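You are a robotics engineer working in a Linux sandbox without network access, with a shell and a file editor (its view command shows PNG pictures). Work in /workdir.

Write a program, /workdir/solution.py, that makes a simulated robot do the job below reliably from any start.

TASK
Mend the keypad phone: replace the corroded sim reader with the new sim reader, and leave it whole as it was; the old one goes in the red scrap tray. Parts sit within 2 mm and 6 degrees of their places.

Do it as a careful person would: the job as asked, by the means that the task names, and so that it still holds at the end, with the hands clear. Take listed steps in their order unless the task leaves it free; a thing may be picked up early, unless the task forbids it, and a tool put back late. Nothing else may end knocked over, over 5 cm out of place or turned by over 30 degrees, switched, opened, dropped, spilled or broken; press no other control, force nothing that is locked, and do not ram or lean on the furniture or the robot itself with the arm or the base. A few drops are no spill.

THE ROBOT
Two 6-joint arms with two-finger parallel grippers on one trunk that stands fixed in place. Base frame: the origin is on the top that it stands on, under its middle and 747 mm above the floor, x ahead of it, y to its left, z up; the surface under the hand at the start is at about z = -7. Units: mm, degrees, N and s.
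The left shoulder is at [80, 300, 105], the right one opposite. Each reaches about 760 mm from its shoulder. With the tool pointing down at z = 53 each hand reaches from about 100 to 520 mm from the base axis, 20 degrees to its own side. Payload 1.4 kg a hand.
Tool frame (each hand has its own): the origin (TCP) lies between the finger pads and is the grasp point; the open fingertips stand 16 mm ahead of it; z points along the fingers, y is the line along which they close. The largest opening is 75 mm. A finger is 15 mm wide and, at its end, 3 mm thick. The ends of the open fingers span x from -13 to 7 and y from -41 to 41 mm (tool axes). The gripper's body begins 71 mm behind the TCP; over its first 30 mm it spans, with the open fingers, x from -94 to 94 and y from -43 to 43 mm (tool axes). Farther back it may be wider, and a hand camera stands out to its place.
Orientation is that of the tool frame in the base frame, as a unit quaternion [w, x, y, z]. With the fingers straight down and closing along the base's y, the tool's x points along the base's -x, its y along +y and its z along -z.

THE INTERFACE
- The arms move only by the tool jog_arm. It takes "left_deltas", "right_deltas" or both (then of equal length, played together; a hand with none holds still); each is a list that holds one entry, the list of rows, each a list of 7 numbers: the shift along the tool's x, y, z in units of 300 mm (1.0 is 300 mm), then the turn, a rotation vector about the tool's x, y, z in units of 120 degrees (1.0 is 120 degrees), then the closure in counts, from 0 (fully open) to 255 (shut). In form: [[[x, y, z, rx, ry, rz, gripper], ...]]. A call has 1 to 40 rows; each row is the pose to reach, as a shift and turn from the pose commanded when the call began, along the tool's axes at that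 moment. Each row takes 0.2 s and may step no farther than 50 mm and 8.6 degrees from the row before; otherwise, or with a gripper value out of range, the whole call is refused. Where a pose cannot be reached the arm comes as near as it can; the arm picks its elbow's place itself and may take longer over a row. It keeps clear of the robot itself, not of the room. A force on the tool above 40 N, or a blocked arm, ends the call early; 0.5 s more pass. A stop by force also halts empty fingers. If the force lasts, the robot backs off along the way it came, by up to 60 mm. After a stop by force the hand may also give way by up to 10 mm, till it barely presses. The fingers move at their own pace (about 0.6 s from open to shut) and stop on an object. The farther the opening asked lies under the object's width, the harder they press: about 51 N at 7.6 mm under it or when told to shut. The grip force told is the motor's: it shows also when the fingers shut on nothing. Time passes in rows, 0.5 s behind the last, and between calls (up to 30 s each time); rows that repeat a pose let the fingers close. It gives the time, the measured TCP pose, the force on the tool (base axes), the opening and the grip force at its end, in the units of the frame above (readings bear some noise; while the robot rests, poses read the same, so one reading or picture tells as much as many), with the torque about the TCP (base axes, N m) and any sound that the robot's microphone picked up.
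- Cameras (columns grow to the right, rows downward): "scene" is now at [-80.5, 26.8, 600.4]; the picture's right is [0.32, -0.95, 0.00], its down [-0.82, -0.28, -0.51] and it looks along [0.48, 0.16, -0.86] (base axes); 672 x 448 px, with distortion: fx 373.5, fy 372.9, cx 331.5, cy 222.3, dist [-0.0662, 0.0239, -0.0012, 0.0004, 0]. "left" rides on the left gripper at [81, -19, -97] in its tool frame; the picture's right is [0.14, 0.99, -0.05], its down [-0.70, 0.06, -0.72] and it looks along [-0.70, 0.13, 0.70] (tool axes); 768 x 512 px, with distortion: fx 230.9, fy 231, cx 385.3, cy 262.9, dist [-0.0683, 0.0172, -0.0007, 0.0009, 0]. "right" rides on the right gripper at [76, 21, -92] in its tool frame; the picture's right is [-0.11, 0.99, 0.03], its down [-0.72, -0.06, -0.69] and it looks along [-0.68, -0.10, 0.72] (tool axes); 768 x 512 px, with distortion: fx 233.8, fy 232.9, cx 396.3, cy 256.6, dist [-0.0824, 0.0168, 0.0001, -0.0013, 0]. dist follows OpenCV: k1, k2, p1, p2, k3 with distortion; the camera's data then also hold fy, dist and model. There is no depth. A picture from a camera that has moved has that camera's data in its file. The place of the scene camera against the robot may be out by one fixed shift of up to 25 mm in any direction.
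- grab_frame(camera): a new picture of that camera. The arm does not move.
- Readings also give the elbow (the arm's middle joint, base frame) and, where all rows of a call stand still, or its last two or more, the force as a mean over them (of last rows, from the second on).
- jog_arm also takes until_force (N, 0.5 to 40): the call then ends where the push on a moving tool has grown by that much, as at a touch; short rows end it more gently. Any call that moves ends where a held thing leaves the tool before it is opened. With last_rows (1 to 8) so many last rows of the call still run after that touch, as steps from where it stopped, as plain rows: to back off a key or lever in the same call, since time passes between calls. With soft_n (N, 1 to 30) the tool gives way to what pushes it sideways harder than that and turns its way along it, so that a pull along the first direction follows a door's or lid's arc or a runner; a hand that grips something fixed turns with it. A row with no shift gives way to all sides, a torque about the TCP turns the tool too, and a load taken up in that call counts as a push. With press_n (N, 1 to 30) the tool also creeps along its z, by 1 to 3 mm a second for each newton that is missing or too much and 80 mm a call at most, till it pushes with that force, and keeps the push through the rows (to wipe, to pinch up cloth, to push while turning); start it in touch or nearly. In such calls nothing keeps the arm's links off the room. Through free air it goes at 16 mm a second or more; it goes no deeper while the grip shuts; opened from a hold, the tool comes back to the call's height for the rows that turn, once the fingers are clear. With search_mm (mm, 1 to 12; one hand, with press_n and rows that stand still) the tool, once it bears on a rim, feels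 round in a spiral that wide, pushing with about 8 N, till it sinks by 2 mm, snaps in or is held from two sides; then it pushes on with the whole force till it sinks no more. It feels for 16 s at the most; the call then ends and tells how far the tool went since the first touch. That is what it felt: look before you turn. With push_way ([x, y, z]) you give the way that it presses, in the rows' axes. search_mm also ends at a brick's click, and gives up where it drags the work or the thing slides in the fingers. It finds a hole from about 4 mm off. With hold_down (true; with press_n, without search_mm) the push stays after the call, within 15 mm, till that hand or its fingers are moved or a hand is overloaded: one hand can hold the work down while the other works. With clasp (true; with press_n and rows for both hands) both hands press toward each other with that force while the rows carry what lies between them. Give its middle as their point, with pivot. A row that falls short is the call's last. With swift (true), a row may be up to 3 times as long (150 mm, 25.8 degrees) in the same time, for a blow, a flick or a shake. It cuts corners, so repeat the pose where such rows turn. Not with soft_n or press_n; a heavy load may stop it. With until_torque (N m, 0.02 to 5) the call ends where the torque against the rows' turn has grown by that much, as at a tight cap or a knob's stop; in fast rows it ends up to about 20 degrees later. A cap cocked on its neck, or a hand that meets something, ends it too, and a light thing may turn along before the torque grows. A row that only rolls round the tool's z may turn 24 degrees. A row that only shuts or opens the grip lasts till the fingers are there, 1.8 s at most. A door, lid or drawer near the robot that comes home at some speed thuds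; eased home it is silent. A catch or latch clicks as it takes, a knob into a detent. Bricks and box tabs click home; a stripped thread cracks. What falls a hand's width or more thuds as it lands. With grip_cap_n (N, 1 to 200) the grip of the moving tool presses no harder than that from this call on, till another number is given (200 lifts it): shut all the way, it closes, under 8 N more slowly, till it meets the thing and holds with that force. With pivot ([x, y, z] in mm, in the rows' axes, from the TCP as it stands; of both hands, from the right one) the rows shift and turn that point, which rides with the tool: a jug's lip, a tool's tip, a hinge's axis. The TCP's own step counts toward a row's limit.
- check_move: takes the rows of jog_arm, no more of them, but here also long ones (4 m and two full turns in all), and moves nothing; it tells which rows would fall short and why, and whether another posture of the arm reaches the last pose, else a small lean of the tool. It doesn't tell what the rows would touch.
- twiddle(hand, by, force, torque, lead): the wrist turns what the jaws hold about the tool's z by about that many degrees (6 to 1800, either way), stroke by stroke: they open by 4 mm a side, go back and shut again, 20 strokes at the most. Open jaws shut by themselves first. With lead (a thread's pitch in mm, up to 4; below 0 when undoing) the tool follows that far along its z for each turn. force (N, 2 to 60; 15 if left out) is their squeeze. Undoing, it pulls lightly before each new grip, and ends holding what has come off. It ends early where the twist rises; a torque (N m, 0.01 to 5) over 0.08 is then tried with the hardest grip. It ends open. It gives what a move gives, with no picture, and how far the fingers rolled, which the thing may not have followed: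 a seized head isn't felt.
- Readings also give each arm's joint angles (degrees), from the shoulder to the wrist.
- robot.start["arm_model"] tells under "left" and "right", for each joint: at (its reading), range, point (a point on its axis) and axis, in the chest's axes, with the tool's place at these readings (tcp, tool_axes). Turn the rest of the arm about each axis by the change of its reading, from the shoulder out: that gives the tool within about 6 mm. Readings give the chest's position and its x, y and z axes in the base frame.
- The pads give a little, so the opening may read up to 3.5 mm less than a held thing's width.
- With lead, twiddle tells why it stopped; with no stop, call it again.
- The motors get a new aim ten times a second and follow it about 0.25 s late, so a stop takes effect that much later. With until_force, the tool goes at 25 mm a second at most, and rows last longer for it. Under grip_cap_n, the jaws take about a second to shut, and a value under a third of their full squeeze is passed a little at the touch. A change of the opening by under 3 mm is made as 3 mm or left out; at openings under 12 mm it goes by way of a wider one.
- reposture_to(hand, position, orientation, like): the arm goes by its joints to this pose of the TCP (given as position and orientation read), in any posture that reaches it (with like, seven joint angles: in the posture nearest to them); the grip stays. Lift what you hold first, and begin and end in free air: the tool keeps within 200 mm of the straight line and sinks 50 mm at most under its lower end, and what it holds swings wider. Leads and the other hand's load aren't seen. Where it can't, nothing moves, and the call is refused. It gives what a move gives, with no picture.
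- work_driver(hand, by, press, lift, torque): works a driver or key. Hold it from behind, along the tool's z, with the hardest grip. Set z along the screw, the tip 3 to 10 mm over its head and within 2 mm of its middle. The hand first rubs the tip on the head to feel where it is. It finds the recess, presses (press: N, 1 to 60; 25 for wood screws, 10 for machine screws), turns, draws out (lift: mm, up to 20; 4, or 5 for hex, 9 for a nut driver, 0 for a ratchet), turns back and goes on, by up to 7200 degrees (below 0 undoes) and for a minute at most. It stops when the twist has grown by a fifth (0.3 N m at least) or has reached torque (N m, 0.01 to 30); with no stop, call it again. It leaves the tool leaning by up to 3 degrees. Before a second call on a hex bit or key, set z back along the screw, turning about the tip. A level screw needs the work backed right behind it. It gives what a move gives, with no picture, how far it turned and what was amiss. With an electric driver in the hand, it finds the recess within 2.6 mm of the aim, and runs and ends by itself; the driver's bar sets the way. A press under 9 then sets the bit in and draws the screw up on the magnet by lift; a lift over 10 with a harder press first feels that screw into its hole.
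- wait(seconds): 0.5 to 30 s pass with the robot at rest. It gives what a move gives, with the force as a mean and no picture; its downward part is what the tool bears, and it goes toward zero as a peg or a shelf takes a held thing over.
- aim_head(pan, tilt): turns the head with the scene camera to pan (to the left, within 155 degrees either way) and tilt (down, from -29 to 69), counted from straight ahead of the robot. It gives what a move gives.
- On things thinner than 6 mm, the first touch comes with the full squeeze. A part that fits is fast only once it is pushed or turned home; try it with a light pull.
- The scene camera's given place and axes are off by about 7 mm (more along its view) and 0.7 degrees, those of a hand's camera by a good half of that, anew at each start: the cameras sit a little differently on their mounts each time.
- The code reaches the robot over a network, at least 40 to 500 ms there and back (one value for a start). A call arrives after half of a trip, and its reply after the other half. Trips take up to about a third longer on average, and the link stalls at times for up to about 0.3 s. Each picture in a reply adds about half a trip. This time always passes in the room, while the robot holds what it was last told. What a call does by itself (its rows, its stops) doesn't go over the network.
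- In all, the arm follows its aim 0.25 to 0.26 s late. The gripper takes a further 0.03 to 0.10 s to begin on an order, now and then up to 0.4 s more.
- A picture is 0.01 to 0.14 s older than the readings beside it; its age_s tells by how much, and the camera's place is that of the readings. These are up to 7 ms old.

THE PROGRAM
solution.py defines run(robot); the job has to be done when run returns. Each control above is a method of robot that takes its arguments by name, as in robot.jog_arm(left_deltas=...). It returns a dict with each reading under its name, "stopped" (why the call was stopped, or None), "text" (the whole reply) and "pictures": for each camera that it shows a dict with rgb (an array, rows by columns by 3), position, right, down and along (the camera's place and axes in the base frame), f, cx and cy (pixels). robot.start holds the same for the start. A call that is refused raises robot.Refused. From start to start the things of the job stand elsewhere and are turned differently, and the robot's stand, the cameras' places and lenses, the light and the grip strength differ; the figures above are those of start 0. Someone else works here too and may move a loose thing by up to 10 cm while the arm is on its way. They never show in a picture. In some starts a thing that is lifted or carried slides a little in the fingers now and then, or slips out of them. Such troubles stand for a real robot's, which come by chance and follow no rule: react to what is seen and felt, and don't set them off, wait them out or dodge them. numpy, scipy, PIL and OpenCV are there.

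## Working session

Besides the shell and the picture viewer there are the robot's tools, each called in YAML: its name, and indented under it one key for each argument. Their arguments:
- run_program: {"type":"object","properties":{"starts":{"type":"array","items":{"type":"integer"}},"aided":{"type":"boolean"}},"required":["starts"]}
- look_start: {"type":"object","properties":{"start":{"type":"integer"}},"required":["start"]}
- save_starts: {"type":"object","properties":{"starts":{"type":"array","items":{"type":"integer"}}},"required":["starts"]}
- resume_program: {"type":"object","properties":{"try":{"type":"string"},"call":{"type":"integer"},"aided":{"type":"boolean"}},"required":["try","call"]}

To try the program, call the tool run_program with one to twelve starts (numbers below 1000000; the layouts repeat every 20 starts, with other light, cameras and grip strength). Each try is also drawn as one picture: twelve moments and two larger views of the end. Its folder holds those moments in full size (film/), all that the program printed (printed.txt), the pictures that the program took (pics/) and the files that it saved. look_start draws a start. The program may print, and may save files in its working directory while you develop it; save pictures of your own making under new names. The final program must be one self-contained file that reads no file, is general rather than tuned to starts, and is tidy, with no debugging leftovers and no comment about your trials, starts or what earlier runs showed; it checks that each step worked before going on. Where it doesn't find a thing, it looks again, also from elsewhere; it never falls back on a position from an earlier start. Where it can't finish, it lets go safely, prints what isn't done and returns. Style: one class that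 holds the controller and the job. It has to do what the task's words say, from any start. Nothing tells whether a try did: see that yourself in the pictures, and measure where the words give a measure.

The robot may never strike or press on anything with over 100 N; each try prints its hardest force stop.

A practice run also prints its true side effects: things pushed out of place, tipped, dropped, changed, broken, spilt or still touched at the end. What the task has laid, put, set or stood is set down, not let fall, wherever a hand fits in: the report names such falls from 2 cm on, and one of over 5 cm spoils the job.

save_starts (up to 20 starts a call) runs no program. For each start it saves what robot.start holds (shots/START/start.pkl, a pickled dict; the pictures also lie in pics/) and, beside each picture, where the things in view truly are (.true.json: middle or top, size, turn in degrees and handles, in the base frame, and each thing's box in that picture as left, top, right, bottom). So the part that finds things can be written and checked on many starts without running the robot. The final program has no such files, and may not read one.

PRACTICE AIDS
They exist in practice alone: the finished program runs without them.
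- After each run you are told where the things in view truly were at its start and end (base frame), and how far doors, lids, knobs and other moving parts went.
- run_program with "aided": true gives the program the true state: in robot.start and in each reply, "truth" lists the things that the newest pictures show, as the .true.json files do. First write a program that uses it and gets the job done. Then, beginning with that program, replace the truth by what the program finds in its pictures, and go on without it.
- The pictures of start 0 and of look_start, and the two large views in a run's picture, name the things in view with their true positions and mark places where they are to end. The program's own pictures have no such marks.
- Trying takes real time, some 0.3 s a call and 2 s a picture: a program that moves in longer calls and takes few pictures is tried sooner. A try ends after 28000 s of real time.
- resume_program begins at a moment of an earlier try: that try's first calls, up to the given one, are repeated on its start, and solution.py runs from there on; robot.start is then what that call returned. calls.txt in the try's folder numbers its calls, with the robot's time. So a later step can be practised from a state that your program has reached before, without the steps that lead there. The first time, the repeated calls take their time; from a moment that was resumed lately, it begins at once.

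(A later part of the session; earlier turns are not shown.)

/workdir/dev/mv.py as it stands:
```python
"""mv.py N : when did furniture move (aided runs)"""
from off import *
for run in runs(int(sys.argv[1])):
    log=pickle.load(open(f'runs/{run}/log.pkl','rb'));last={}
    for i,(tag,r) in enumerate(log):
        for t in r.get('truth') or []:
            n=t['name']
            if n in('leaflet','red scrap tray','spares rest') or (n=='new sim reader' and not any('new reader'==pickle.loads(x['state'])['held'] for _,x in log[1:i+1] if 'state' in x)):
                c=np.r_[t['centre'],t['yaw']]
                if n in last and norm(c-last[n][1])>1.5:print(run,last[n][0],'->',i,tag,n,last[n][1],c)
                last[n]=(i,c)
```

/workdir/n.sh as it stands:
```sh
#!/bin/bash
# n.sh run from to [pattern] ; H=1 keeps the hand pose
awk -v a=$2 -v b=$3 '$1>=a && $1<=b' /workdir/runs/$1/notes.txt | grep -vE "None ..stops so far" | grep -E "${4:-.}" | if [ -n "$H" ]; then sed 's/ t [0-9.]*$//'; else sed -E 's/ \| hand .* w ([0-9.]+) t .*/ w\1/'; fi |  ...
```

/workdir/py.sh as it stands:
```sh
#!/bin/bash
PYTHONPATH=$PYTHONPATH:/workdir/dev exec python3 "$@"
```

run_program:
  starts: [2,4,5,7,8,10,12,14,15,16,17,18]
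  aided: true

```text
start 2: the program ran to its end; ended at 446 s after 309 calls; force stops 0; side effects: none; picture: runs/012_start2/film.png
truly, at the start (base frame, mm): new sim reader middle [357.0, 164.0, 14.0], turned -109.0 degrees; teal back cover middle [333.0, 27.0, 31.0], turned -89.0 degrees; scrap top [347.0, -166.0, 2.0], turned -74.0 degrees; spares rest middle [371.0, 206.0, 5.0], turned -109.0 degrees; red scrap tray middle [347.0, -166.0, 10.0], turned -74.0 degrees; leaflet middle [599.0, 82.0, 123.0], turned -100.0 degrees
truly, at the end (base frame, mm): teal back cover middle [333.0, 27.0, 31.0], turned -89.0 degrees; corroded sim reader middle [342.0, -159.0, 4.0], turned -60.0 degrees; scrap top [347.0, -166.0, 2.0], turned -74.0 degrees; red scrap tray middle [347.0, -166.0, 10.0], turned -74.0 degrees; spares rest middle [371.0, 206.0, 5.0], turned -109.0 degrees; leaflet middle [599.0, 82.0, 123.0], turned -100.0 degrees
The phone is mended.

start 4: the program ran to its end; ended at 522 s after 362 calls; force stops 0; side effects: none; picture: runs/012_start4/film.png
truly, at the start (base frame, mm): new sim reader middle [307.0, 210.0, 17.0], turned -87.0 degrees; teal back cover middle [284.0, 14.0, 32.0], turned -120.0 degrees; scrap top [192.0, -140.0, 2.0], turned -120.0 degrees; spares rest middle [305.0, 256.0, 6.0], turned -87.0 degrees; red scrap tray middle [192.0, -140.0, 11.0], turned -120.0 degrees; leaflet middle [534.0, 4.0, 125.0], turned -119.0 degrees
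truly, at the end (base frame, mm): teal back cover middle [284.0, 14.0, 32.0], turned -120.0 degrees; corroded sim reader middle [194.0, -130.0, 4.0], turned -91.0 degrees; scrap top [192.0, -140.0, 2.0], turned -120.0 degrees; red scrap tray middle [192.0, -140.0, 11.0], turned -120.0 degrees; leaflet middle [534.0, 4.0, 125.0], turned -119.0 degrees; spares rest middle [305.0, 256.0, 6.0], turned -87.0 degrees
Trying the new reader again: stopped in row 3 (left hand): the held thing left the tool; the commanded pose is now the measured one.
The phone is mended.

start 5: the program ran to its end; ended at 489 s after 297 calls; force stops 0; side effects: none; picture: runs/012_start5/film.png
truly, at the start (base frame, mm): new sim reader middle [265.0, 133.0, 10.0], turned -45.0 degrees; teal back cover middle [319.0, -7.0, 25.0], turned -79.0 degrees; scrap top [364.0, -193.0, -3.0], turned -84.0 degrees; red scrap tray middle [364.0, -193.0, 6.0], turned -84.0 degrees; spares rest middle [235.0, 163.0, 1.0], turned -45.0 degrees; leaflet middle [512.0, 89.0, 116.0], turned -68.0 degrees
truly, at the end (base frame, mm): teal back cover middle [319.0, -7.0, 25.0], turned -78.0 degrees; corroded sim reader middle [362.0, -181.0, -1.0], turned -60.0 degrees; scrap top [363.0, -193.0, -3.0], turned -84.0 degrees; leaflet middle [512.0, 89.0, 116.0], turned -68.0 degrees; red scrap tray middle [363.0, -193.0, 6.0], turned -84.0 degrees; spares rest middle [235.0, 163.0, 1.0], turned -45.0 degrees
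The phone is mended.

start 7: the program ran to its end; ended at 489 s after 298 calls; force stops 0; side effects: none; picture: runs/012_start7/film.png
truly, at the start (base frame, mm): new sim reader middle [200.0, 187.0, 10.0], turned -114.0 degrees; teal back cover middle [321.0, 34.0, 26.0], turned -90.0 degrees; scrap top [333.0, -148.0, -4.0], turned -97.0 degrees; red scrap tray middle [333.0, -148.0, 4.0], turned -97.0 degrees; spares rest middle [218.0, 228.0, 0.0], turned -114.0 degrees; leaflet middle [562.0, -101.0, 117.0], turned -81.0 degrees
truly, at the end (base frame, mm): teal back cover middle [321.0, 34.0, 26.0], turned -90.0 degrees; corroded sim reader middle [332.0, -137.0, -2.0], turned -90.0 degrees; scrap top [333.0, -148.0, -4.0], turned -97.0 degrees; red scrap tray middle [333.0, -148.0, 4.0], turned -97.0 degrees; spares rest middle [218.0, 228.0, 0.0], turned -114.0 degrees; leaflet middle [563.0, -104.0, 117.0], turned -81.0 degrees
The phone is mended.

start 8: the program ran to its end; ended at 431 s after 266 calls; force stops 0; side effects: none; picture: runs/012_start8/film.png
truly, at the start (base frame, mm): new sim reader middle [236.0, 86.0, 17.0], turned -55.0 degrees; teal back cover middle [302.0, -21.0, 32.0], turned -81.0 degrees; scrap top [278.0, -128.0, 3.0], turned -179.0 degrees; red scrap tray middle [278.0, -128.0, 11.0], turned -179.0 degrees; leaflet middle [508.0, 50.0, 125.0], turned -92.0 degrees; spares rest middle [209.0, 126.0, 7.0], turned -55.0 degrees
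truly, at the end (base frame, mm): teal back cover middle [302.0, -21.0, 32.0], turned -81.0 degrees; corroded sim reader middle [275.0, -121.0, 5.0], turned -61.0 degrees; scrap top [278.0, -129.0, 3.0], turned -179.0 degrees; red scrap tray middle [278.0, -129.0, 11.0], turned -179.0 degrees; spares rest middle [209.0, 126.0, 7.0], turned -55.0 degrees; leaflet middle [508.0, 50.0, 125.0], turned -92.0 degrees
The phone is mended.

start 10: the program ran to its end; ended at 525 s after 345 calls; force stops 0; side effects: none; picture: runs/012_start10/film.png
truly, at the start (base frame, mm): new sim reader middle [180.0, 87.0, 13.0], turned -111.0 degrees; teal back cover middle [314.0, -25.0, 29.0], turned -78.0 degrees; scrap top [355.0, -200.0, -1.0], turned -77.0 degrees; red scrap tray middle [355.0, -200.0, 8.0], turned -77.0 degrees; leaflet middle [521.0, -43.0, 129.0], turned -83.0 degrees; spares rest middle [197.0, 132.0, 3.0], turned -111.0 degrees
truly, at the end (base frame, mm): teal back cover middle [314.0, -25.0, 29.0], turned -78.0 degrees; corroded sim reader middle [355.0, -193.0, 1.0], turned -61.0 degrees; scrap top [355.0, -200.0, -1.0], turned -77.0 degrees; leaflet middle [521.0, -43.0, 129.0], turned -83.0 degrees; red scrap tray middle [355.0, -200.0, 8.0], turned -77.0 degrees; spares rest middle [197.0, 132.0, 3.0], turned -111.0 degrees
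The phone is mended.

start 12: the program ran to its end; ended at 577 s after 340 calls; force stops 0; side effects: none; picture: runs/012_start12/film.png
truly, at the start (base frame, mm): new sim reader middle [263.0, 142.0, 9.0], turned -92.0 degrees; teal back cover middle [307.0, -3.0, 25.0], turned -76.0 degrees; scrap top [365.0, -181.0, -6.0], turned -63.0 degrees; red scrap tray middle [365.0, -181.0, 2.0], turned -63.0 degrees; spares rest middle [265.0, 184.0, -1.0], turned -92.0 degrees; leaflet middle [575.0, 50.0, 114.0], turned -80.0 degrees
truly, at the end (base frame, mm): teal back cover middle [307.0, -3.0, 25.0], turned -76.0 degrees; corroded sim reader middle [361.0, -169.0, -4.0], turned -60.0 degrees; scrap top [365.0, -181.0, -6.0], turned -63.0 degrees; red scrap tray middle [365.0, -181.0, 2.0], turned -63.0 degrees; spares rest middle [265.0, 184.0, -1.0], turned -92.0 degrees; leaflet middle [575.0, 50.0, 114.0], turned -80.0 degrees
The phone is mended.

start 14: the program ran to its end; ended at 466 s after 306 calls; force stops 0; side effects: none; picture: runs/012_start14/film.png
truly, at the start (base frame, mm): new sim reader middle [253.0, 172.0, 9.0], turned -81.0 degrees; teal back cover middle [340.0, -12.0, 24.0], turned -99.0 degrees; scrap top [319.0, -193.0, -5.0], turned -92.0 degrees; red scrap tray middle [319.0, -193.0, 4.0], turned -92.0 degrees; spares rest middle [246.0, 216.0, -1.0], turned -81.0 degrees; leaflet middle [576.0, 11.0, 120.0], turned -113.0 degrees
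truly, at the end (base frame, mm): teal back cover middle [340.0, -12.0, 24.0], turned -98.0 degrees; corroded sim reader middle [315.0, -177.0, -3.0], turned -61.0 degrees; scrap top [319.0, -193.0, -5.0], turned -92.0 degrees; red scrap tray middle [319.0, -193.0, 4.0], turned -92.0 degrees; leaflet middle [576.0, 11.0, 120.0], turned -113.0 degrees; spares rest middle [246.0, 216.0, -1.0], turned -81.0 degrees
The phone is mended.

start 15: the program ran to its end; ended at 462 s after 323 calls; force stops 0; side effects: none; picture: runs/012_start15/film.png
truly, at the start (base frame, mm): new sim reader middle [151.0, 96.0, 13.0], turned -96.0 degrees; teal back cover middle [300.0, -31.0, 30.0], turned -76.0 degrees; scrap top [350.0, -245.0, 0.0], turned -87.0 degrees; red scrap tray middle [350.0, -245.0, 8.0], turned -87.0 degrees; spares rest middle [157.0, 141.0, 3.0], turned -96.0 degrees; leaflet middle [596.0, -44.0, 132.0], turned -82.0 degrees
truly, at the end (base frame, mm): teal back cover middle [300.0, -31.0, 30.0], turned -76.0 degrees; corroded sim reader middle [350.0, -235.0, 2.0], turned -61.0 degrees; scrap top [350.0, -245.0, 0.0], turned -87.0 degrees; red scrap tray middle [350.0, -245.0, 8.0], turned -87.0 degrees; spares rest middle [157.0, 141.0, 3.0], turned -96.0 degrees; leaflet middle [596.0, -44.0, 132.0], turned -82.0 degrees
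Trying the cover again: the cover slipped out of the fingers.
The phone is mended.

start 16: the program ran to its end; ended at 523 s after 306 calls; force stops 0; side effects: none; picture: runs/012_start16/film.png
truly, at the start (base frame, mm): teal back cover middle [304.0, 191.0, 30.0], turned -89.0 degrees; scrap top [319.0, -5.0, 2.0], turned -92.0 degrees; spares rest middle [211.0, 413.0, 6.0], turned -107.0 degrees; leaflet middle [556.0, 89.0, 140.0], turned -94.0 degrees; red scrap tray middle [319.0, -5.0, 11.0], turned -92.0 degrees; power bank lid middle [317.0, -714.0, 17.0], turned -89.0 degrees; lid rest middle [317.0, -714.0, 6.0], turned -89.0 degrees
truly, at the end (base frame, mm): teal back cover middle [304.0, 191.0, 30.0], turned -89.0 degrees; corroded sim reader middle [310.0, 10.0, 4.0], turned -90.0 degrees; scrap top [319.0, -5.0, 2.0], turned -92.0 degrees; red scrap tray middle [319.0, -5.0, 11.0], turned -92.0 degrees; leaflet middle [556.0, 89.0, 140.0], turned -94.0 degrees; spares rest middle [211.0, 413.0, 6.0], turned -107.0 degrees; power bank lid middle [317.0, -714.0, 17.0], turned -89.0 degrees; lid rest middle [317.0, -714.0, 6.0], turned -89.0 degrees; purple cell middle [183.0, -742.0, 34.0], turned -72.0 degrees; cell stand middle [158.0, -811.0, 7.0], turned -90.0 degrees
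The phone is mended.

start 17: the program ran to its end; ended at 454 s after 308 calls; force stops 0; side effects: none; picture: runs/012_start17/film.png
truly, at the start (base frame, mm): new sim reader middle [284.0, 261.0, 11.0], turned -85.0 degrees; teal back cover middle [211.0, 100.0, 26.0], turned -97.0 degrees; scrap top [204.0, -85.0, -2.0], turned -107.0 degrees; spares rest middle [280.0, 304.0, 2.0], turned -85.0 degrees; leaflet middle [468.0, 140.0, 134.0], turned -95.0 degrees; red scrap tray middle [204.0, -85.0, 6.0], turned -107.0 degrees
truly, at the end (base frame, mm): teal back cover middle [211.0, 100.0, 26.0], turned -97.0 degrees; corroded sim reader middle [203.0, -73.0, -1.0], turned -91.0 degrees; scrap top [204.0, -85.0, -2.0], turned -107.0 degrees; red scrap tray middle [204.0, -85.0, 6.0], turned -107.0 degrees; spares rest middle [280.0, 304.0, 2.0], turned -85.0 degrees; leaflet middle [468.0, 140.0, 134.0], turned -95.0 degrees; power bank lid middle [105.0, -799.0, 13.0], turned -97.0 degrees; lid rest middle [105.0, -799.0, 2.0], turned -97.0 degrees
The phone is mended.

start 18: the program ran to its end; ended at 445 s after 280 calls; force stops 0; side effects: none; picture: runs/012_start18/film.png
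truly, at the start (base frame, mm): new sim reader middle [186.0, 151.0, 9.0], turned -85.0 degrees; teal back cover middle [276.0, 27.0, 25.0], turned -101.0 degrees; scrap top [249.0, -152.0, -4.0], turned -103.0 degrees; leaflet middle [511.0, -116.0, 133.0], turned -96.0 degrees; red scrap tray middle [249.0, -152.0, 5.0], turned -103.0 degrees; spares rest middle [183.0, 193.0, 0.0], turned -85.0 degrees
truly, at the end (base frame, mm): teal back cover middle [276.0, 27.0, 25.0], turned -102.0 degrees; corroded sim reader middle [247.0, -143.0, -2.0], turned -62.0 degrees; scrap top [249.0, -152.0, -4.0], turned -103.0 degrees; red scrap tray middle [249.0, -152.0, 5.0], turned -103.0 degrees; spares rest middle [183.0, 193.0, 0.0], turned -85.0 degrees; leaflet middle [511.0, -116.0, 133.0], turned -96.0 degrees
The phone is mended.
```

```bash
cd /workdir && cp -r src dev/src12; ./py.sh dev/mv.py 12; for r in 4 15; do echo == $r; n=$(grep TROUBLE runs/012_start$r/notes.txt | head -1 | cut -d' ' -f1); H=1 ./n.sh 012_start$r $((n-25)) $((n+60)) | grep -vE '^[0-9]+ (phone) ' | sed -E 's/ free \[[^]]*\]//'; done
```

```text
012_start2 144 -> 145 shift/pick/set_opening new sim reader [ 357.  164.   14. -109.] [ 355.  162.   15. -111.]
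012_start7 207 -> 208 shift/pick/straddle/servo/settle/step_joints leaflet [ 562. -101.  117.  -81.] [ 563. -103.  117.  -81.]
012_start17 137 -> 138 shift/pick/set_opening new sim reader [284. 261.  11. -85.] [284. 262.  12. -84.]
== 4
131 recognise new reader [0.96 0.96 0.55 0.36 0.33 0.29 0.25 0.23 0.00] [-76.44 183.38 21.61 0.41 -0.75 33.05] | hand [-13.69 174.86 66.27 0.35 -1.11 0.01] F [0.2, -0.1, -0.4] w 75.00
135 see new reader 0.90 0.90 0.00 [-76.27 183.80 20.56 0.26 0.23 32.98] [0.17 0.42 -1.06 -0.42 0.88 -0.07] | hand [-75.11 183.04 37.63 0.11 -0.46 32.43] F [-1.8, 0.3, 0.4] w 35.00
143 top new reader 0.32 [-0.48 -0.47 0.32 -0.57 -0.06 -0.11] | hand [-76.42 183.14 20.88 -0.28 -0.00 32.87] F [-3.2, 0.7, 4.1] w 4.20
152 servo [-0.02 0.10 0.39 -0.07 0.15 0.20] | hand [-76.43 183.74 18.97 -0.02 0.16 33.18] F [-1.4, 1.6, 0.0] w 30.10
153 grip new reader 19.06 2.30 | hand [-76.32 183.78 19.32 -0.02 0.08 33.18] F [-0.4, 0.9, -0.1] w 18.60
154 hold [-0.15 -0.06 1.56 -0.00 -0.08 -0.20] | hand [-76.32 183.78 19.32 -0.02 0.08 33.18] F [-0.4, 0.9, -0.1] w 18.60
154 held 1.00 [0.05 -0.15 1.17 0.11 -0.13 -0.09] | hand [-76.32 183.78 19.32 -0.02 0.08 33.18] F [-0.4, 0.9, -0.1] w 18.60
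155 ! shift/pick/rise/glide stopped in row 3 (left hand): the held thing left the tool; the commanded pose is now the measured one ['stopped in row 3 (left hand): the held thing left the tool; the commanded pose is now the measure
155 TROUBLE new reader stopped in row 3 (left hand): the held thing left the tool; the commanded pose is now the measured one | hand [-76.58 183.77 43.56 0.07 0.05 33.18] F [0.4, -0.1, -0.3] w 0.00
161 slack [0.46 0.51 0.94 0.75 0.80 0.47] [0.00 -0.06 -0.32 0.04 -0.08 -0.10] | hand [-87.70 184.40 57.66 -0.89 1.57 33.24] F [5.4, -1.6, 1.1] w 0.00
165 recognise new reader [0.96 0.96 0.96 0.37 0.33 0.32 0.32 0.31 0.24] [-77.69 182.30 23.17 2.96 -2.84 34.56] | hand [-90.83 183.54 61.88 -0.13 0.01 -0.01] F [0.1, 0.3, 0.6] w 74.60
169 see new reader 0.94 0.94 0.00 [-75.07 181.40 20.53 0.94 -0.16 33.19] [2.62 -0.91 -2.63 -2.66 1.98 -1.36] | hand [-76.95 181.27 37.67 -0.10 0.12 33.80] F [0.7, -0.3, 1.1] w 35.50
177 top new reader 0.08 [-0.73 -0.29 0.08 -0.62 1.15 -0.08] | hand [-75.53 180.76 20.60 0.01 0.78 33.12] F [-3.2, 2.1, 3.9] w 5.10
183 servo [-0.15 -0.02 -0.25 0.06 0.07 -0.27] | hand [-75.25 181.34 18.06 0.08 0.05 32.91] F [-2.8, 1.1, -1.5] w 30.20
184 grip new reader 19.06 2.30 | hand [-75.21 181.48 18.32 0.12 -0.02 32.90] F [-1.0, 0.3, 0.0] w 18.60
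185 hold [0.03 -0.15 2.28 -0.11 0.05 0.28] | hand [-75.21 181.48 18.32 0.12 -0.02 32.90] F [-1.0, 0.3, 0.0] w 18.60
185 held 1.00 [0.78 -0.06 1.87 0.17 0.19 -0.25] | hand [-75.21 181.48 18.32 0.12 -0.02 32.90] F [-1.0, 0.3, 0.0] w 18.60
187 held 0.98 [0.67 -0.08 1.98 0.21 0.20 -0.23] | hand [-74.81 181.25 48.35 0.11 -0.17 32.90] F [-0.5, -0.3, 0.2] w 18.60
190 held 0.94 [0.54 -0.13 2.15 0.21 -0.16 -0.24] | hand [-12.62 0.68 37.40 -0.49 -1.00 0.43] F [-0.7, 1.3, -1.4] w 18.60
193 held 0.95 [0.57 -0.09 2.10 0.12 -0.33 -0.28] | hand [-13.32 -0.06 34.37 -0.54 -0.54 0.09] F [-1.4, 0.9, -1.3] w 18.60
196 held 0.95 [0.49 -0.12 2.20 0.15 -0.16 -0.40] | hand [-13.87 -0.12 33.84 -0.37 -0.34 0.70] F [-0.2, -0.2, -1.0] w 18.60
196 servo [-0.29 0.03 0.15 -0.05 -0.06 0.38] | hand [-13.74 -0.09 33.84 -0.37 -0.38 0.78] F [-0.2, -0.2, -1.0] w 18.60
196 entry new reader [0.28 -0.20 4.85 -0.22 -0.54 0.38] | hand [-13.74 -0.09 33.84 -0.37 -0.38 0.78] F [-0.2, -0.2, -1.0] w 18.60
200 held 1.00 [0.66 -0.09 2.06 0.13 -0.15 -0.30] | hand [-14.89 0.18 28.33 -0.04 0.50 0.75] F [-3.2, 4.3, 3.0] w 18.60
200 sunk new reader [-0.10 0.09 -0.25 0.05 0.20 0.46] | hand [-14.31 0.16 28.89 -0.08 0.35 0.76] F [-3.2, 4.3, 3.0] w 18.60
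201 press 7 | hand [-13.81 0.10 28.40 -0.04 0.38 0.76] F [-3.6, 4.0, 6.2] w 18.60
203 held 1.00 [0.68 -0.08 2.01 0.16 -0.34 -0.26] | hand [-13.37 -0.16 29.00 -0.09 0.32 0.76] F [1.2, -1.4, 2.8] w 18.60
203 pressed new reader False [-0.08 0.06 -0.28 0.15 0.20 0.50] | hand [-14.33 0.13 28.92 -0.01 0.53 0.76] F [1.2, -1.4, 2.8] w 18.60
209 see new reader 0.95 0.95 0.00 [-13.55 0.07 30.87 0.06 0.23 0.10] [0.07 0.01 -0.05 -0.09 0.03 -0.40] | hand [-14.61 0.42 42.66 -0.06 0.23 0.64] F [1.7, -0.4, -0.4] w 33.40
213 see new reader 0.96 0.96 0.00 [-13.54 0.08 30.87 0.06 0.30 0.20] [0.01 0.01 -0.00 0.01 0.06 0.10] | hand [-14.66 0.59 44.25 -0.07 0.29 0.40] F [-0.7, -0.5, 0.2] w 33.40
== 15
237 servo [0.41 -0.55 0.68 0.22 0.16 -0.05] | hand [39.22 120.29 4.86 0.22 0.16 0.47] F [0.1, -0.2, 1.5] w 60.90
238 grip cover 49.96 7 | hand [39.26 120.24 4.86 0.21 0.15 0.46] F [2.0, -1.0, 0.0] w 49.60
239 hold [-0.47 0.62 6.32 -0.21 -0.14 0.05] | hand [39.26 120.24 4.86 0.21 0.15 0.46] F [2.0, -1.0, 0.0] w 49.60
239 held 0.79 [-0.73 -0.19 6.95 -0.01 -0.53 -0.03] | hand [39.26 120.24 4.86 0.21 0.15 0.46] F [2.0, -1.0, 0.0] w 49.60
241 held 0.81 [0.62 -0.17 6.98 0.27 0.24 0.16] | hand [39.14 120.20 49.37 0.52 0.39 0.47] F [2.1, -1.3, -0.4] w 49.60
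244 held 0.71 [0.55 -0.17 6.87 0.17 0.19 0.13] | hand [2.13 1.08 50.85 -1.13 -0.85 -0.13] F [0.1, 0.4, -1.8] w 49.60
247 held 0.81 [-0.71 -0.22 7.15 -0.05 -0.44 -0.04] | hand [-0.71 0.36 46.57 -0.90 -0.31 0.02] F [-0.2, 1.1, -0.2] w 49.60
251 held 0.77 [-0.75 -0.24 7.12 -0.04 -0.48 -0.05] | hand [1.36 -0.98 46.83 -0.82 0.24 0.04] F [-0.9, 1.4, -1.1] w 49.60
254 held 0.80 [-0.72 -0.22 7.12 -0.04 -0.47 -0.07] | hand [0.73 0.26 45.05 -0.20 0.59 0.07] F [-0.8, 0.2, -0.3] w 49.60
255 ! shift/fit/lower_into_seat/servo/settle/step_joints stopped in row 9 (left hand): the held thing left the tool; the commanded pose is now the measured one ['stopped in row 9 (left hand): the held thing left the tool; the comm
260 TROUBLE cover the cover slipped out of the fingers | hand [0.22 0.37 45.49 0.04 0.04 0.25] F [-1.4, 1.6, -1.2] w 0.00
266 slack [0.42 0.39 0.62 0.86 0.74 0.58] [-0.05 -0.05 -0.27 0.03 -0.11 -0.09] | hand [-2.45 11.82 59.43 0.96 1.56 0.07] F [3.7, -6.4, 0.6] w 0.00
270 recognise cover [0.93 0.73 0.65 0.42 0.40 0.36 0.33 0.32 0.00] [-0.36 0.33 40.90 -0.15 -0.14 -0.33] | hand [-13.77 -0.26 59.59 -0.01 -0.32 -0.12] F [-0.5, 0.3, -1.0] w 75.10
274 see cover 0.86 0.86 0.99 [-0.30 0.32 40.83 -0.10 -0.21 -0.34] [0.06 -0.00 -0.07 0.05 -0.06 -0.01] | hand [-0.34 0.71 55.08 0.15 0.04 -0.17] F [-3.5, 2.7, -2.1] w 66.30
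282 servo [0.03 -0.20 1.23 -0.22 0.02 0.17] | hand [-0.26 0.13 35.06 -0.22 0.02 -0.17] F [-1.5, 1.0, -1.6] w 61.20
283 grip cover 49.96 7 | hand [-0.26 0.13 35.06 -0.22 0.02 -0.17] F [-2.9, 2.5, -1.1] w 49.60
284 hold [-0.02 0.18 5.73 0.22 0.03 -0.16] | hand [-0.27 0.13 35.11 -0.22 -0.03 -0.18] F [-2.9, 2.5, -1.1] w 49.60
284 held 0.90 [0.08 -0.21 5.76 0.17 -0.24 -0.12] | hand [-0.27 0.13 35.11 -0.22 -0.03 -0.18] F [-2.9, 2.5, -1.1] w 49.60
286 pulled 6 | hand [0.74 -2.04 46.20 -1.72 -0.78 -0.19] F [1.4, -1.1, -2.6] w 49.60
288 held 0.80 [0.04 -0.24 6.07 0.17 -0.14 -0.03] | hand [0.17 -0.87 51.49 -1.41 -0.64 -0.18] F [-1.8, 1.9, -1.7] w 49.60
291 held 0.84 [0.03 -0.24 6.15 0.11 -0.11 -0.02] | hand [-0.46 0.71 52.18 -0.65 -0.18 -0.08] F [-4.3, 5.2, -2.5] w 49.60
296 held 0.74 [-0.01 -0.22 6.08 0.07 -0.15 -0.02] | hand [-0.08 0.14 47.18 -0.34 0.07 -0.09] F [0.6, 0.4, -0.1] w 49.60
296 servo [-0.49 0.57 0.17 0.22 0.14 -0.08] | hand [-0.28 0.33 47.35 -0.25 0.09 -0.07] F [0.6, 0.4, -0.1] w 49.60
303 held 0.87 [0.07 -0.20 5.82 0.05 0.17 -0.04] | hand [0.25 -0.57 40.26 -0.09 0.18 -0.25] F [-2.9, 3.4, -1.9] w 49.60
307 held 0.91 [0.09 -0.18 5.75 0.03 0.13 -0.11] | hand [0.14 -0.39 39.70 -0.44 -0.16 -0.32] F [-1.7, 2.7, -1.3] w 49.60
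307 servo [-0.13 0.14 0.26 -0.11 0.15 -0.40] | hand [0.04 -0.20 40.27 -0.55 -0.18 -0.29] F [-1.7, 2.7, -1.3] w 49.60
307 entry cover [0.11 -0.32 6.26 -0.51 -0.05 -0.40] | hand [0.04 -0.20 40.27 -0.55 -0.18 -0.29] F [-1.7, 2.7, -1.3] w 49.60
311 held 0.90 [0.11 -0.23 5.90 0.17 0.13 -0.09] | hand [-0.41 0.43 34.53 0.09 0.19 -0.29] F [-3.8, 3.7, 3.0] w 49.60
311 sunk cover [-0.24 0.23 1.11 0.34 0.28 -0.38] | hand [-0.36 0.48 34.98 0.17 0.14 -0.29] F [-3.8, 3.7, 3.0] w 49.60
312 press 7 | hand [-0.28 0.66 34.34 0.28 0.14 -0.29] F [-2.1, 2.5, 6.8] w 49.60
313 press 12 | hand [-0.08 0.82 33.41 0.40 0.12 -0.29] F [-1.9, 1.7, 10.6] w 49.60
314 ! shift/fit/press None ['heard: snap']
314 press 17 | hand [0.23 1.02 31.43 0.67 0.13 -0.29] F [-1.5, 3.0, 15.7] w 49.60
316 held 0.81 [0.01 -0.28 6.39 -0.26 -0.43 -0.07] | hand [0.22 0.07 33.47 0.35 0.11 -0.29] F [2.3, -1.6, 3.8] w 49.60
316 pressed cover True [-0.09 -0.09 0.26 0.16 -0.15 -0.36] | hand [-0.12 0.23 33.63 0.42 0.28 -0.30] F [2.3, -1.6, 3.8] w 49.60
```

```bash
cd /workdir && for w in 'kin' 'scale' 'rails' 'entry new' 'sunk new' 'fitted new' 'sunk battery' 'fitted battery' 'sunk cover' 'fitted cover' 'top cover' 'recognise new'; do echo "== $w"; grep -E "^[0-9]+ $w" runs/012_*/notes.txt | sed -E 's/runs.012_start//; s/.notes.txt//; s/ \| hand.*//' | cut -c1-150; done; echo; grep -h ' ! ' runs/012_*/notes.txt | cut -d' ' -f3- | sort | uniq -c
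```

```text
== kin
10:23 kin [0.23 18.19 7.17 0.26 -0.34 0.74 -0.49 0.78 0.65 0.83 0.16 0.92 5.70] 1.50
12:26 kin [23.69 7.51 7.57 0.13 -0.17 0.09 -0.88 0.42 0.75 1.72 -1.11 1.03 2.19] 1.01
14:23 kin [-29.33 3.51 5.47 0.65 -0.79 0.10 0.52 1.01 -0.63 -3.69 -1.06 -0.30 -1.08] 1.13
15:23 kin [6.02 4.46 2.70 0.23 -0.27 -0.93 -0.06 0.53 0.48 0.82 1.90 1.95 4.11] 0.95
16:26 kin [28.04 -6.28 -5.36 0.20 -0.18 -0.45 0.00 0.41 -0.31 3.05 -0.05 3.49 -3.31] 0.58
17:26 kin [-2.86 -6.20 -3.86 0.02 -0.08 -0.03 0.17 0.25 -1.34 -1.94 0.46 0.78 -3.87] 1.08
18:26 kin [12.26 -2.17 1.45 0.56 -0.30 -0.29 -0.13 0.42 0.05 1.50 1.06 -1.20 -2.26] 0.83
2:26 kin [-10.83 -1.90 -6.22 0.49 -0.40 0.33 0.26 0.53 -0.50 -0.92 -3.40 0.38 -0.07] 0.89
4:26 kin [-1.91 -12.16 -6.15 0.60 -0.14 -0.03 0.42 0.61 -1.27 -1.05 1.83 1.06 0.63] 0.70
5:23 kin [-5.52 0.24 -0.59 0.26 -0.18 -0.04 0.21 0.48 -0.92 -0.71 -1.78 -0.55 -4.52] 0.72
7:26 kin [5.34 -9.32 4.21 0.48 -0.52 -0.34 0.17 0.31 0.74 -2.17 -0.39 -0.71 0.08] 0.87
8:23 kin [7.68 7.05 2.13 0.37 -0.43 -0.35 -0.30 1.03 0.75 1.76 0.89 0.68 1.82] 1.41
== scale
10:35 scale 105.70 103.63
12:35 scale 102.19 101.77
14:49 scale 98.92 99.90
15:33 scale 104.11 103.01
16:37 scale 96.69 96.16
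17:36 scale 96.13 96.78
18:38 scale 97.74 96.99
2:37 scale 99.93 100.52
4:38 scale 100.63 100.31
5:32 scale 95.48 94.91
7:35 scale 100.08 100.31
8:33 scale 101.82 100.31
== rails
10:103 rails [-0.37 0.00 -2.50 0.45 0.38 0.40]
12:129 rails [-0.02 -0.11 -2.07 0.60 0.29 0.01]
14:111 rails [-0.28 0.35 -2.53 -0.51 1.31 0.06]
15:91 rails [-1.08 0.26 -2.79 0.51 0.59 0.46]
16:101 rails [-1.92 0.21 -3.29 -0.29 1.08 0.31]
16:113 rails [-0.42 0.01 -2.02 0.22 1.92 0.49]
17:98 rails [-1.46 0.95 -2.11 0.75 0.44 -0.03]
18:101 rails [-0.55 -0.02 -2.85 0.27 0.55 0.14]
2:100 rails [-0.02 0.75 -2.64 0.76 0.17 -0.21]
4:107 rails [-0.99 0.41 -2.44 1.12 0.60 -0.23]
5:91 rails [-1.19 0.62 -2.47 0.20 0.78 0.50]
7:101 rails [0.03 -0.06 -2.17 0.04 0.51 -0.08]
8:101 rails [-0.09 0.17 -2.58 0.52 0.64 -0.34]
== entry new
10:172 entry new reader [0.22 -1.10 5.52 0.06 1.35 0.62]
12:203 entry new reader [0.11 -0.49 4.55 0.23 -0.73 -0.61]
14:168 entry new reader [0.12 -0.52 4.79 0.44 -1.94 0.62]
15:149 entry new reader [0.30 -0.71 4.80 -0.27 -2.02 0.86]
16:171 entry new reader [0.96 -0.32 4.67 -1.35 -0.40 -0.07]
17:153 entry new reader [0.71 -0.71 4.77 -0.15 -0.86 -0.37]
18:152 entry new reader [0.76 -0.15 4.86 0.06 -0.66 -0.01]
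2:157 entry new reader [0.22 -0.62 4.87 0.43 -1.08 0.27]
4:196 entry new reader [0.28 -0.20 4.85 -0.22 -0.54 0.38]
5:152 entry new reader [0.27 -0.84 5.41 -0.08 0.02 0.43]
7:159 entry new reader [0.70 -0.79 4.55 -0.40 -0.71 -0.05]
8:150 entry new reader [0.41 -0.28 4.61 0.08 -0.38 -0.40]
== sunk new
10:176 sunk new reader [-0.40 -0.04 0.03 1.08 1.31 0.61]
12:207 sunk new reader [-0.09 0.27 -0.01 1.16 -0.58 -0.71]
14:172 sunk new reader [-0.32 0.05 0.01 0.89 -1.26 0.41]
15:153 sunk new reader [0.12 0.12 -0.32 0.45 -1.46 0.66]
16:175 sunk new reader [-0.26 0.21 0.05 -0.96 0.48 -0.05]
17:157 sunk new reader [-0.24 0.31 0.11 0.65 0.08 -0.35]
18:156 sunk new reader [-0.12 0.55 -0.00 0.53 -0.73 0.20]
2:161 sunk new reader [0.10 -0.15 -0.30 0.80 -0.53 0.55]
4:200 sunk new reader [-0.10 0.09 -0.25 0.05 0.20 0.46]
5:156 sunk new reader [-0.23 0.09 0.04 0.70 0.28 0.45]
7:163 sunk new reader [-0.04 -0.09 0.19 0.15 0.11 0.05]
8:154 sunk new reader [0.06 0.40 -0.05 0.62 -0.37 -0.19]
== fitted new
10:197 fitted new reader False 0.51 [-0.34 -0.11 0.21 0.64 1.13 0.23]
12:226 fitted new reader False 1.06 [-0.69 0.17 0.73 0.59 0.23 -0.12]
14:194 fitted new reader False 0.80 [-0.61 -0.04 0.42 0.66 -0.39 0.09]
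15:175 fitted new reader False 0.28 [-0.05 0.07 -0.17 0.31 -0.99 0.57]
16:197 fitted new reader False 0.61 [-0.41 0.06 0.36 -0.61 0.51 -0.43]
17:177 fitted new reader False 0.81 [-0.55 0.21 0.48 0.65 0.13 0.29]
18:177 fitted new reader False 0.35 [-0.08 0.29 -0.10 0.37 -0.31 -0.01]
2:180 fitted new reader False 0.31 [-0.18 -0.21 0.02 0.44 0.00 0.17]
4:220 fitted new reader False 0.33 [-0.28 0.01 0.11 0.06 0.30 0.20]
5:176 fitted new reader False 0.36 [-0.25 0.07 0.09 0.46 1.07 -0.08]
7:185 fitted new reader False 0.89 [-0.60 -0.01 0.62 -0.26 0.16 0.35]
8:175 fitted new reader False 0.39 [-0.21 0.26 0.05 0.38 0.31 -0.52]
== sunk battery
10:252 sunk battery [-0.03 0.45 1.15 0.84 1.11 0.07]
12:267 sunk battery [-0.16 -0.05 1.15 1.56 0.07 0.87]
14:237 sunk battery [-0.26 0.20 1.74 -0.56 0.74 0.07]
15:210 sunk battery [0.02 0.22 0.91 0.11 0.12 -0.29]
16:233 sunk battery [-0.45 0.37 1.60 -0.12 0.61 0.06]
17:225 sunk battery [-0.11 -0.64 3.44 0.63 0.34 -0.05]
17:247 sunk battery [-0.48 0.35 1.74 -1.39 -1.19 0.47]
18:209 sunk battery [-0.17 0.31 0.80 0.26 1.23 0.84]
2:231 sunk battery [-0.17 0.16 0.95 0.10 1.74 0.03]
4:264 sunk battery [-0.17 0.43 0.95 0.61 1.07 -0.75]
5:227 sunk battery [0.24 0.22 0.86 0.68 0.95 -0.15]
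7:243 sunk battery [-0.27 0.43 1.34 0.36 0.91 0.20]
8:206 sunk battery [-0.32 0.10 1.05 1.05 0.67 1.23]
== fitted battery
10:265 fitted battery True 0.49 [-0.02 0.06 -0.31 0.51 -0.54 -0.16]
12:279 fitted battery True 0.67 [0.00 -0.02 -0.34 0.78 -0.53 1.12]
14:249 fitted battery True 0.39 [0.01 -0.02 -0.24 -0.02 -0.57 0.31]
15:220 fitted battery True 0.43 [-0.13 0.05 -0.18 0.24 -0.56 -0.66]
16:245 fitted battery True 0.31 [-0.05 -0.06 -0.16 -0.05 -0.37 -0.50]
17:258 fitted battery True 0.34 [-0.23 0.01 -0.02 -0.04 -0.41 0.25]
18:220 fitted battery True 0.60 [-0.50 0.13 -0.01 0.27 -0.09 0.23]
2:243 fitted battery True 0.54 [-0.03 0.17 0.16 0.35 1.30 0.01]
4:299 fitted battery True 0.53 [-0.34 -0.05 0.24 0.25 0.06 0.44]
5:236 fitted battery True 0.27 [-0.05 -0.02 -0.15 0.09 -0.45 -0.22]
7:253 fitted battery True 0.36 [-0.26 -0.04 0.12 0.17 -0.27 -0.04]
8:217 fitted battery True 0.61 [-0.02 -0.00 -0.40 0.32 -0.56 0.70]
== sunk cover
10:332 sunk cover [-0.46 0.06 1.05 0.79 -0.24 -0.36]
12:328 sunk cover [0.25 0.06 0.27 0.84 -0.67 0.32]
14:295 sunk cover [-0.42 0.33 0.89 0.82 -0.56 0.17]
15:311 sunk cover [-0.24 0.23 1.11 0.34 0.28 -0.38]
16:281 sunk cover [0.13 0.11 4.13 -0.51 -0.60 0.11]
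16:293 sunk cover [-0.22 0.36 0.92 -0.31 -0.12 0.11]
17:296 sunk cover [-0.32 0.03 0.97 0.65 0.11 -0.27]
18:266 sunk cover [-0.11 0.22 0.82 0.04 0.46 -0.64]
2:296 sunk cover [0.02 0.14 1.02 0.15 0.42 0.15]
4:349 sunk cover [-0.40 -0.10 0.99 0.28 0.15 0.14]
5:285 sunk cover [-0.21 0.30 0.83 0.32 0.17 -0.05]
7:286 sunk cover [-0.21 0.31 0.87 0.44 0.25 -0.48]
8:253 sunk cover [-0.06 0.11 0.78 0.54 -0.08 -0.07]
== fitted cover
10:344 fitted cover True 0.45 [-0.14 0.12 -0.19 0.31 -0.11 -0.17]
12:339 fitted cover True 0.43 [-0.03 -0.14 -0.08 0.08 -0.46 0.24]
14:305 fitted cover True 1.04 [-0.41 0.41 0.61 0.17 0.36 0.05]
15:322 fitted cover True 0.53 [-0.24 0.06 0.28 -0.02 0.00 -0.31]
16:305 fitted cover True 0.51 [-0.19 -0.01 0.36 -0.02 0.06 0.23]
17:307 fitted cover True 0.55 [-0.23 0.21 0.14 0.36 -0.08 -0.25]
18:279 fitted cover True 0.47 [-0.11 -0.04 -0.15 0.12 -0.23 -0.54]
2:308 fitted cover True 0.17 [-0.02 0.01 -0.04 -0.08 -0.19 0.15]
4:361 fitted cover True 0.29 [-0.12 -0.00 0.15 0.01 -0.12 0.17]
5:296 fitted cover True 0.90 [-0.28 0.37 0.47 0.32 0.42 0.06]
7:297 fitted cover True 0.87 [-0.30 0.31 0.33 0.36 0.36 -0.45]
8:265 fitted cover True 0.24 [-0.12 -0.02 0.05 0.12 -0.20 0.03]
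== top cover
10:278 top cover 0.76 [0.24 0.57 0.76 -0.32 0.40 0.14]
12:291 top cover 0.74 [0.22 0.32 0.74 0.30 0.31 -0.48]
14:260 top cover 0.61 [-0.21 -0.10 0.61 -0.47 -0.11 0.00]
15:232 top cover -0.40 [-0.85 -0.25 -0.40 -0.64 0.20 0.04]
16:257 top cover 0.40 [-1.00 0.20 0.40 0.02 -0.41 -0.64]
17:267 top cover 2.29 [0.12 0.26 2.29 -1.33 1.84 -0.14]
18:231 top cover 1.08 [0.38 -0.48 1.08 -0.69 -0.64 0.02]
2:253 top cover 0.70 [-0.41 -0.06 0.70 -0.19 0.03 -0.03]
4:309 top cover 0.43 [0.15 1.09 0.43 0.44 -0.09 -0.20]
5:247 top cover 0.11 [-0.43 0.09 0.11 -0.24 0.11 0.08]
7:263 top cover 2.19 [0.39 -0.26 2.19 -0.90 0.62 0.20]
8:228 top cover 0.15 [-0.86 -0.32 0.15 0.07 0.43 0.23]
== recognise new
10:125 recognise new reader [1.00 1.00 1.00 0.38 0.27 0.26 0.25 0.21 0.20] [-105.47 139.08 20.98 0.19 -1.28 -33.10]
12:151 recognise new reader [1.00 1.00 1.00 0.37 0.33 0.33 0.28 0.26 0.25] [-9.06 153.29 21.89 0.99 0.68 -16.11]
14:133 recognise new reader [1.00 1.00 1.00 0.38 0.30 0.25 0.24 0.23 0.00] [-109.19 169.06 21.05 0.37 -1.50 17.88]
15:114 recognise new reader [0.25 0.00 0.00 0.00 0.00 0.00 0.00 0.00 0.00] [-63.88 217.99 32.31 0.47 0.31 69.31]
15:118 recognise new reader [1.00 1.00 1.00 0.46 0.44 0.42 0.42 0.42 0.00] [-111.02 160.99 20.21 -1.74 -0.05 -20.95]
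16:137 recognise new reader [1.00 1.00 1.00 0.45 0.30 0.30 0.23 0.00 0.00] [-105.43 183.94 21.44 -1.11 0.22 -17.32]
17:122 recognise new reader [0.85 0.85 0.85 0.39 0.29 0.27 0.27 0.20 0.18] [50.69 171.24 22.58 -0.89 0.93 12.20]
18:125 recognise new reader [1.00 1.00 1.00 0.39 0.37 0.30 0.30 0.00 0.00] [-109.98 106.69 20.48 0.93 0.13 15.80]
2:125 recognise new reader [0.43 0.31 0.31 0.27 0.27 0.27 0.24 0.23 0.00] [-57.54 9.50 22.99 -4.08 3.34 -2.12]
2:129 recognise new reader [0.92 0.92 0.91 0.45 0.43 0.40 0.37 0.32 0.30] [21.59 140.36 22.74 -0.82 1.92 -19.36]
4:131 recognise new reader [0.96 0.96 0.55 0.36 0.33 0.29 0.25 0.23 0.00] [-76.44 183.38 21.61 0.41 -0.75 33.05]
4:165 recognise new reader [0.96 0.96 0.96 0.37 0.33 0.32 0.32 0.31 0.24] [-77.69 182.30 23.17 2.96 -2.84 34.56]
5:114 recognise new reader [1.00 1.00 1.00 0.30 0.28 0.28 0.28 0.25 0.01] [-20.12 149.16 18.61 0.90 -0.59 34.05]
7:124 recognise new reader [0.37 0.37 0.35 0.32 0.32 0.29 0.24 0.00 0.00] [-66.16 31.36 44.73 5.45 -0.64 1.32]
7:128 recognise new reader [1.00 1.00 1.00 0.48 0.41 0.39 0.39 0.34 0.00] [-119.53 154.98 20.27 -0.56 0.17 -24.04]
8:125 recognise new reader [1.00 1.00 1.00 0.29 0.27 0.26 0.00 0.00 0.00] [-48.31 115.67 20.53 -2.34 2.08 25.92]

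      1 shift/fit/lower_into_seat/servo/settle/step_joints stopped in row 9 (left hand): the held thing left the tool; the commanded pose is now the measured one ['stopped in row 9 (left hand): the held thing left the tool; the commanded pose is now the measured one']
     24 shift/fit/press None ['heard: snap']
     24 shift/pick/pull None ['heard: pop']
      1 shift/pick/rise/glide stopped in row 3 (left hand): the held thing left the tool; the commanded pose is now the measured one ['stopped in row 3 (left hand): the held thing left the tool; the commanded pose is now the measured one']
```

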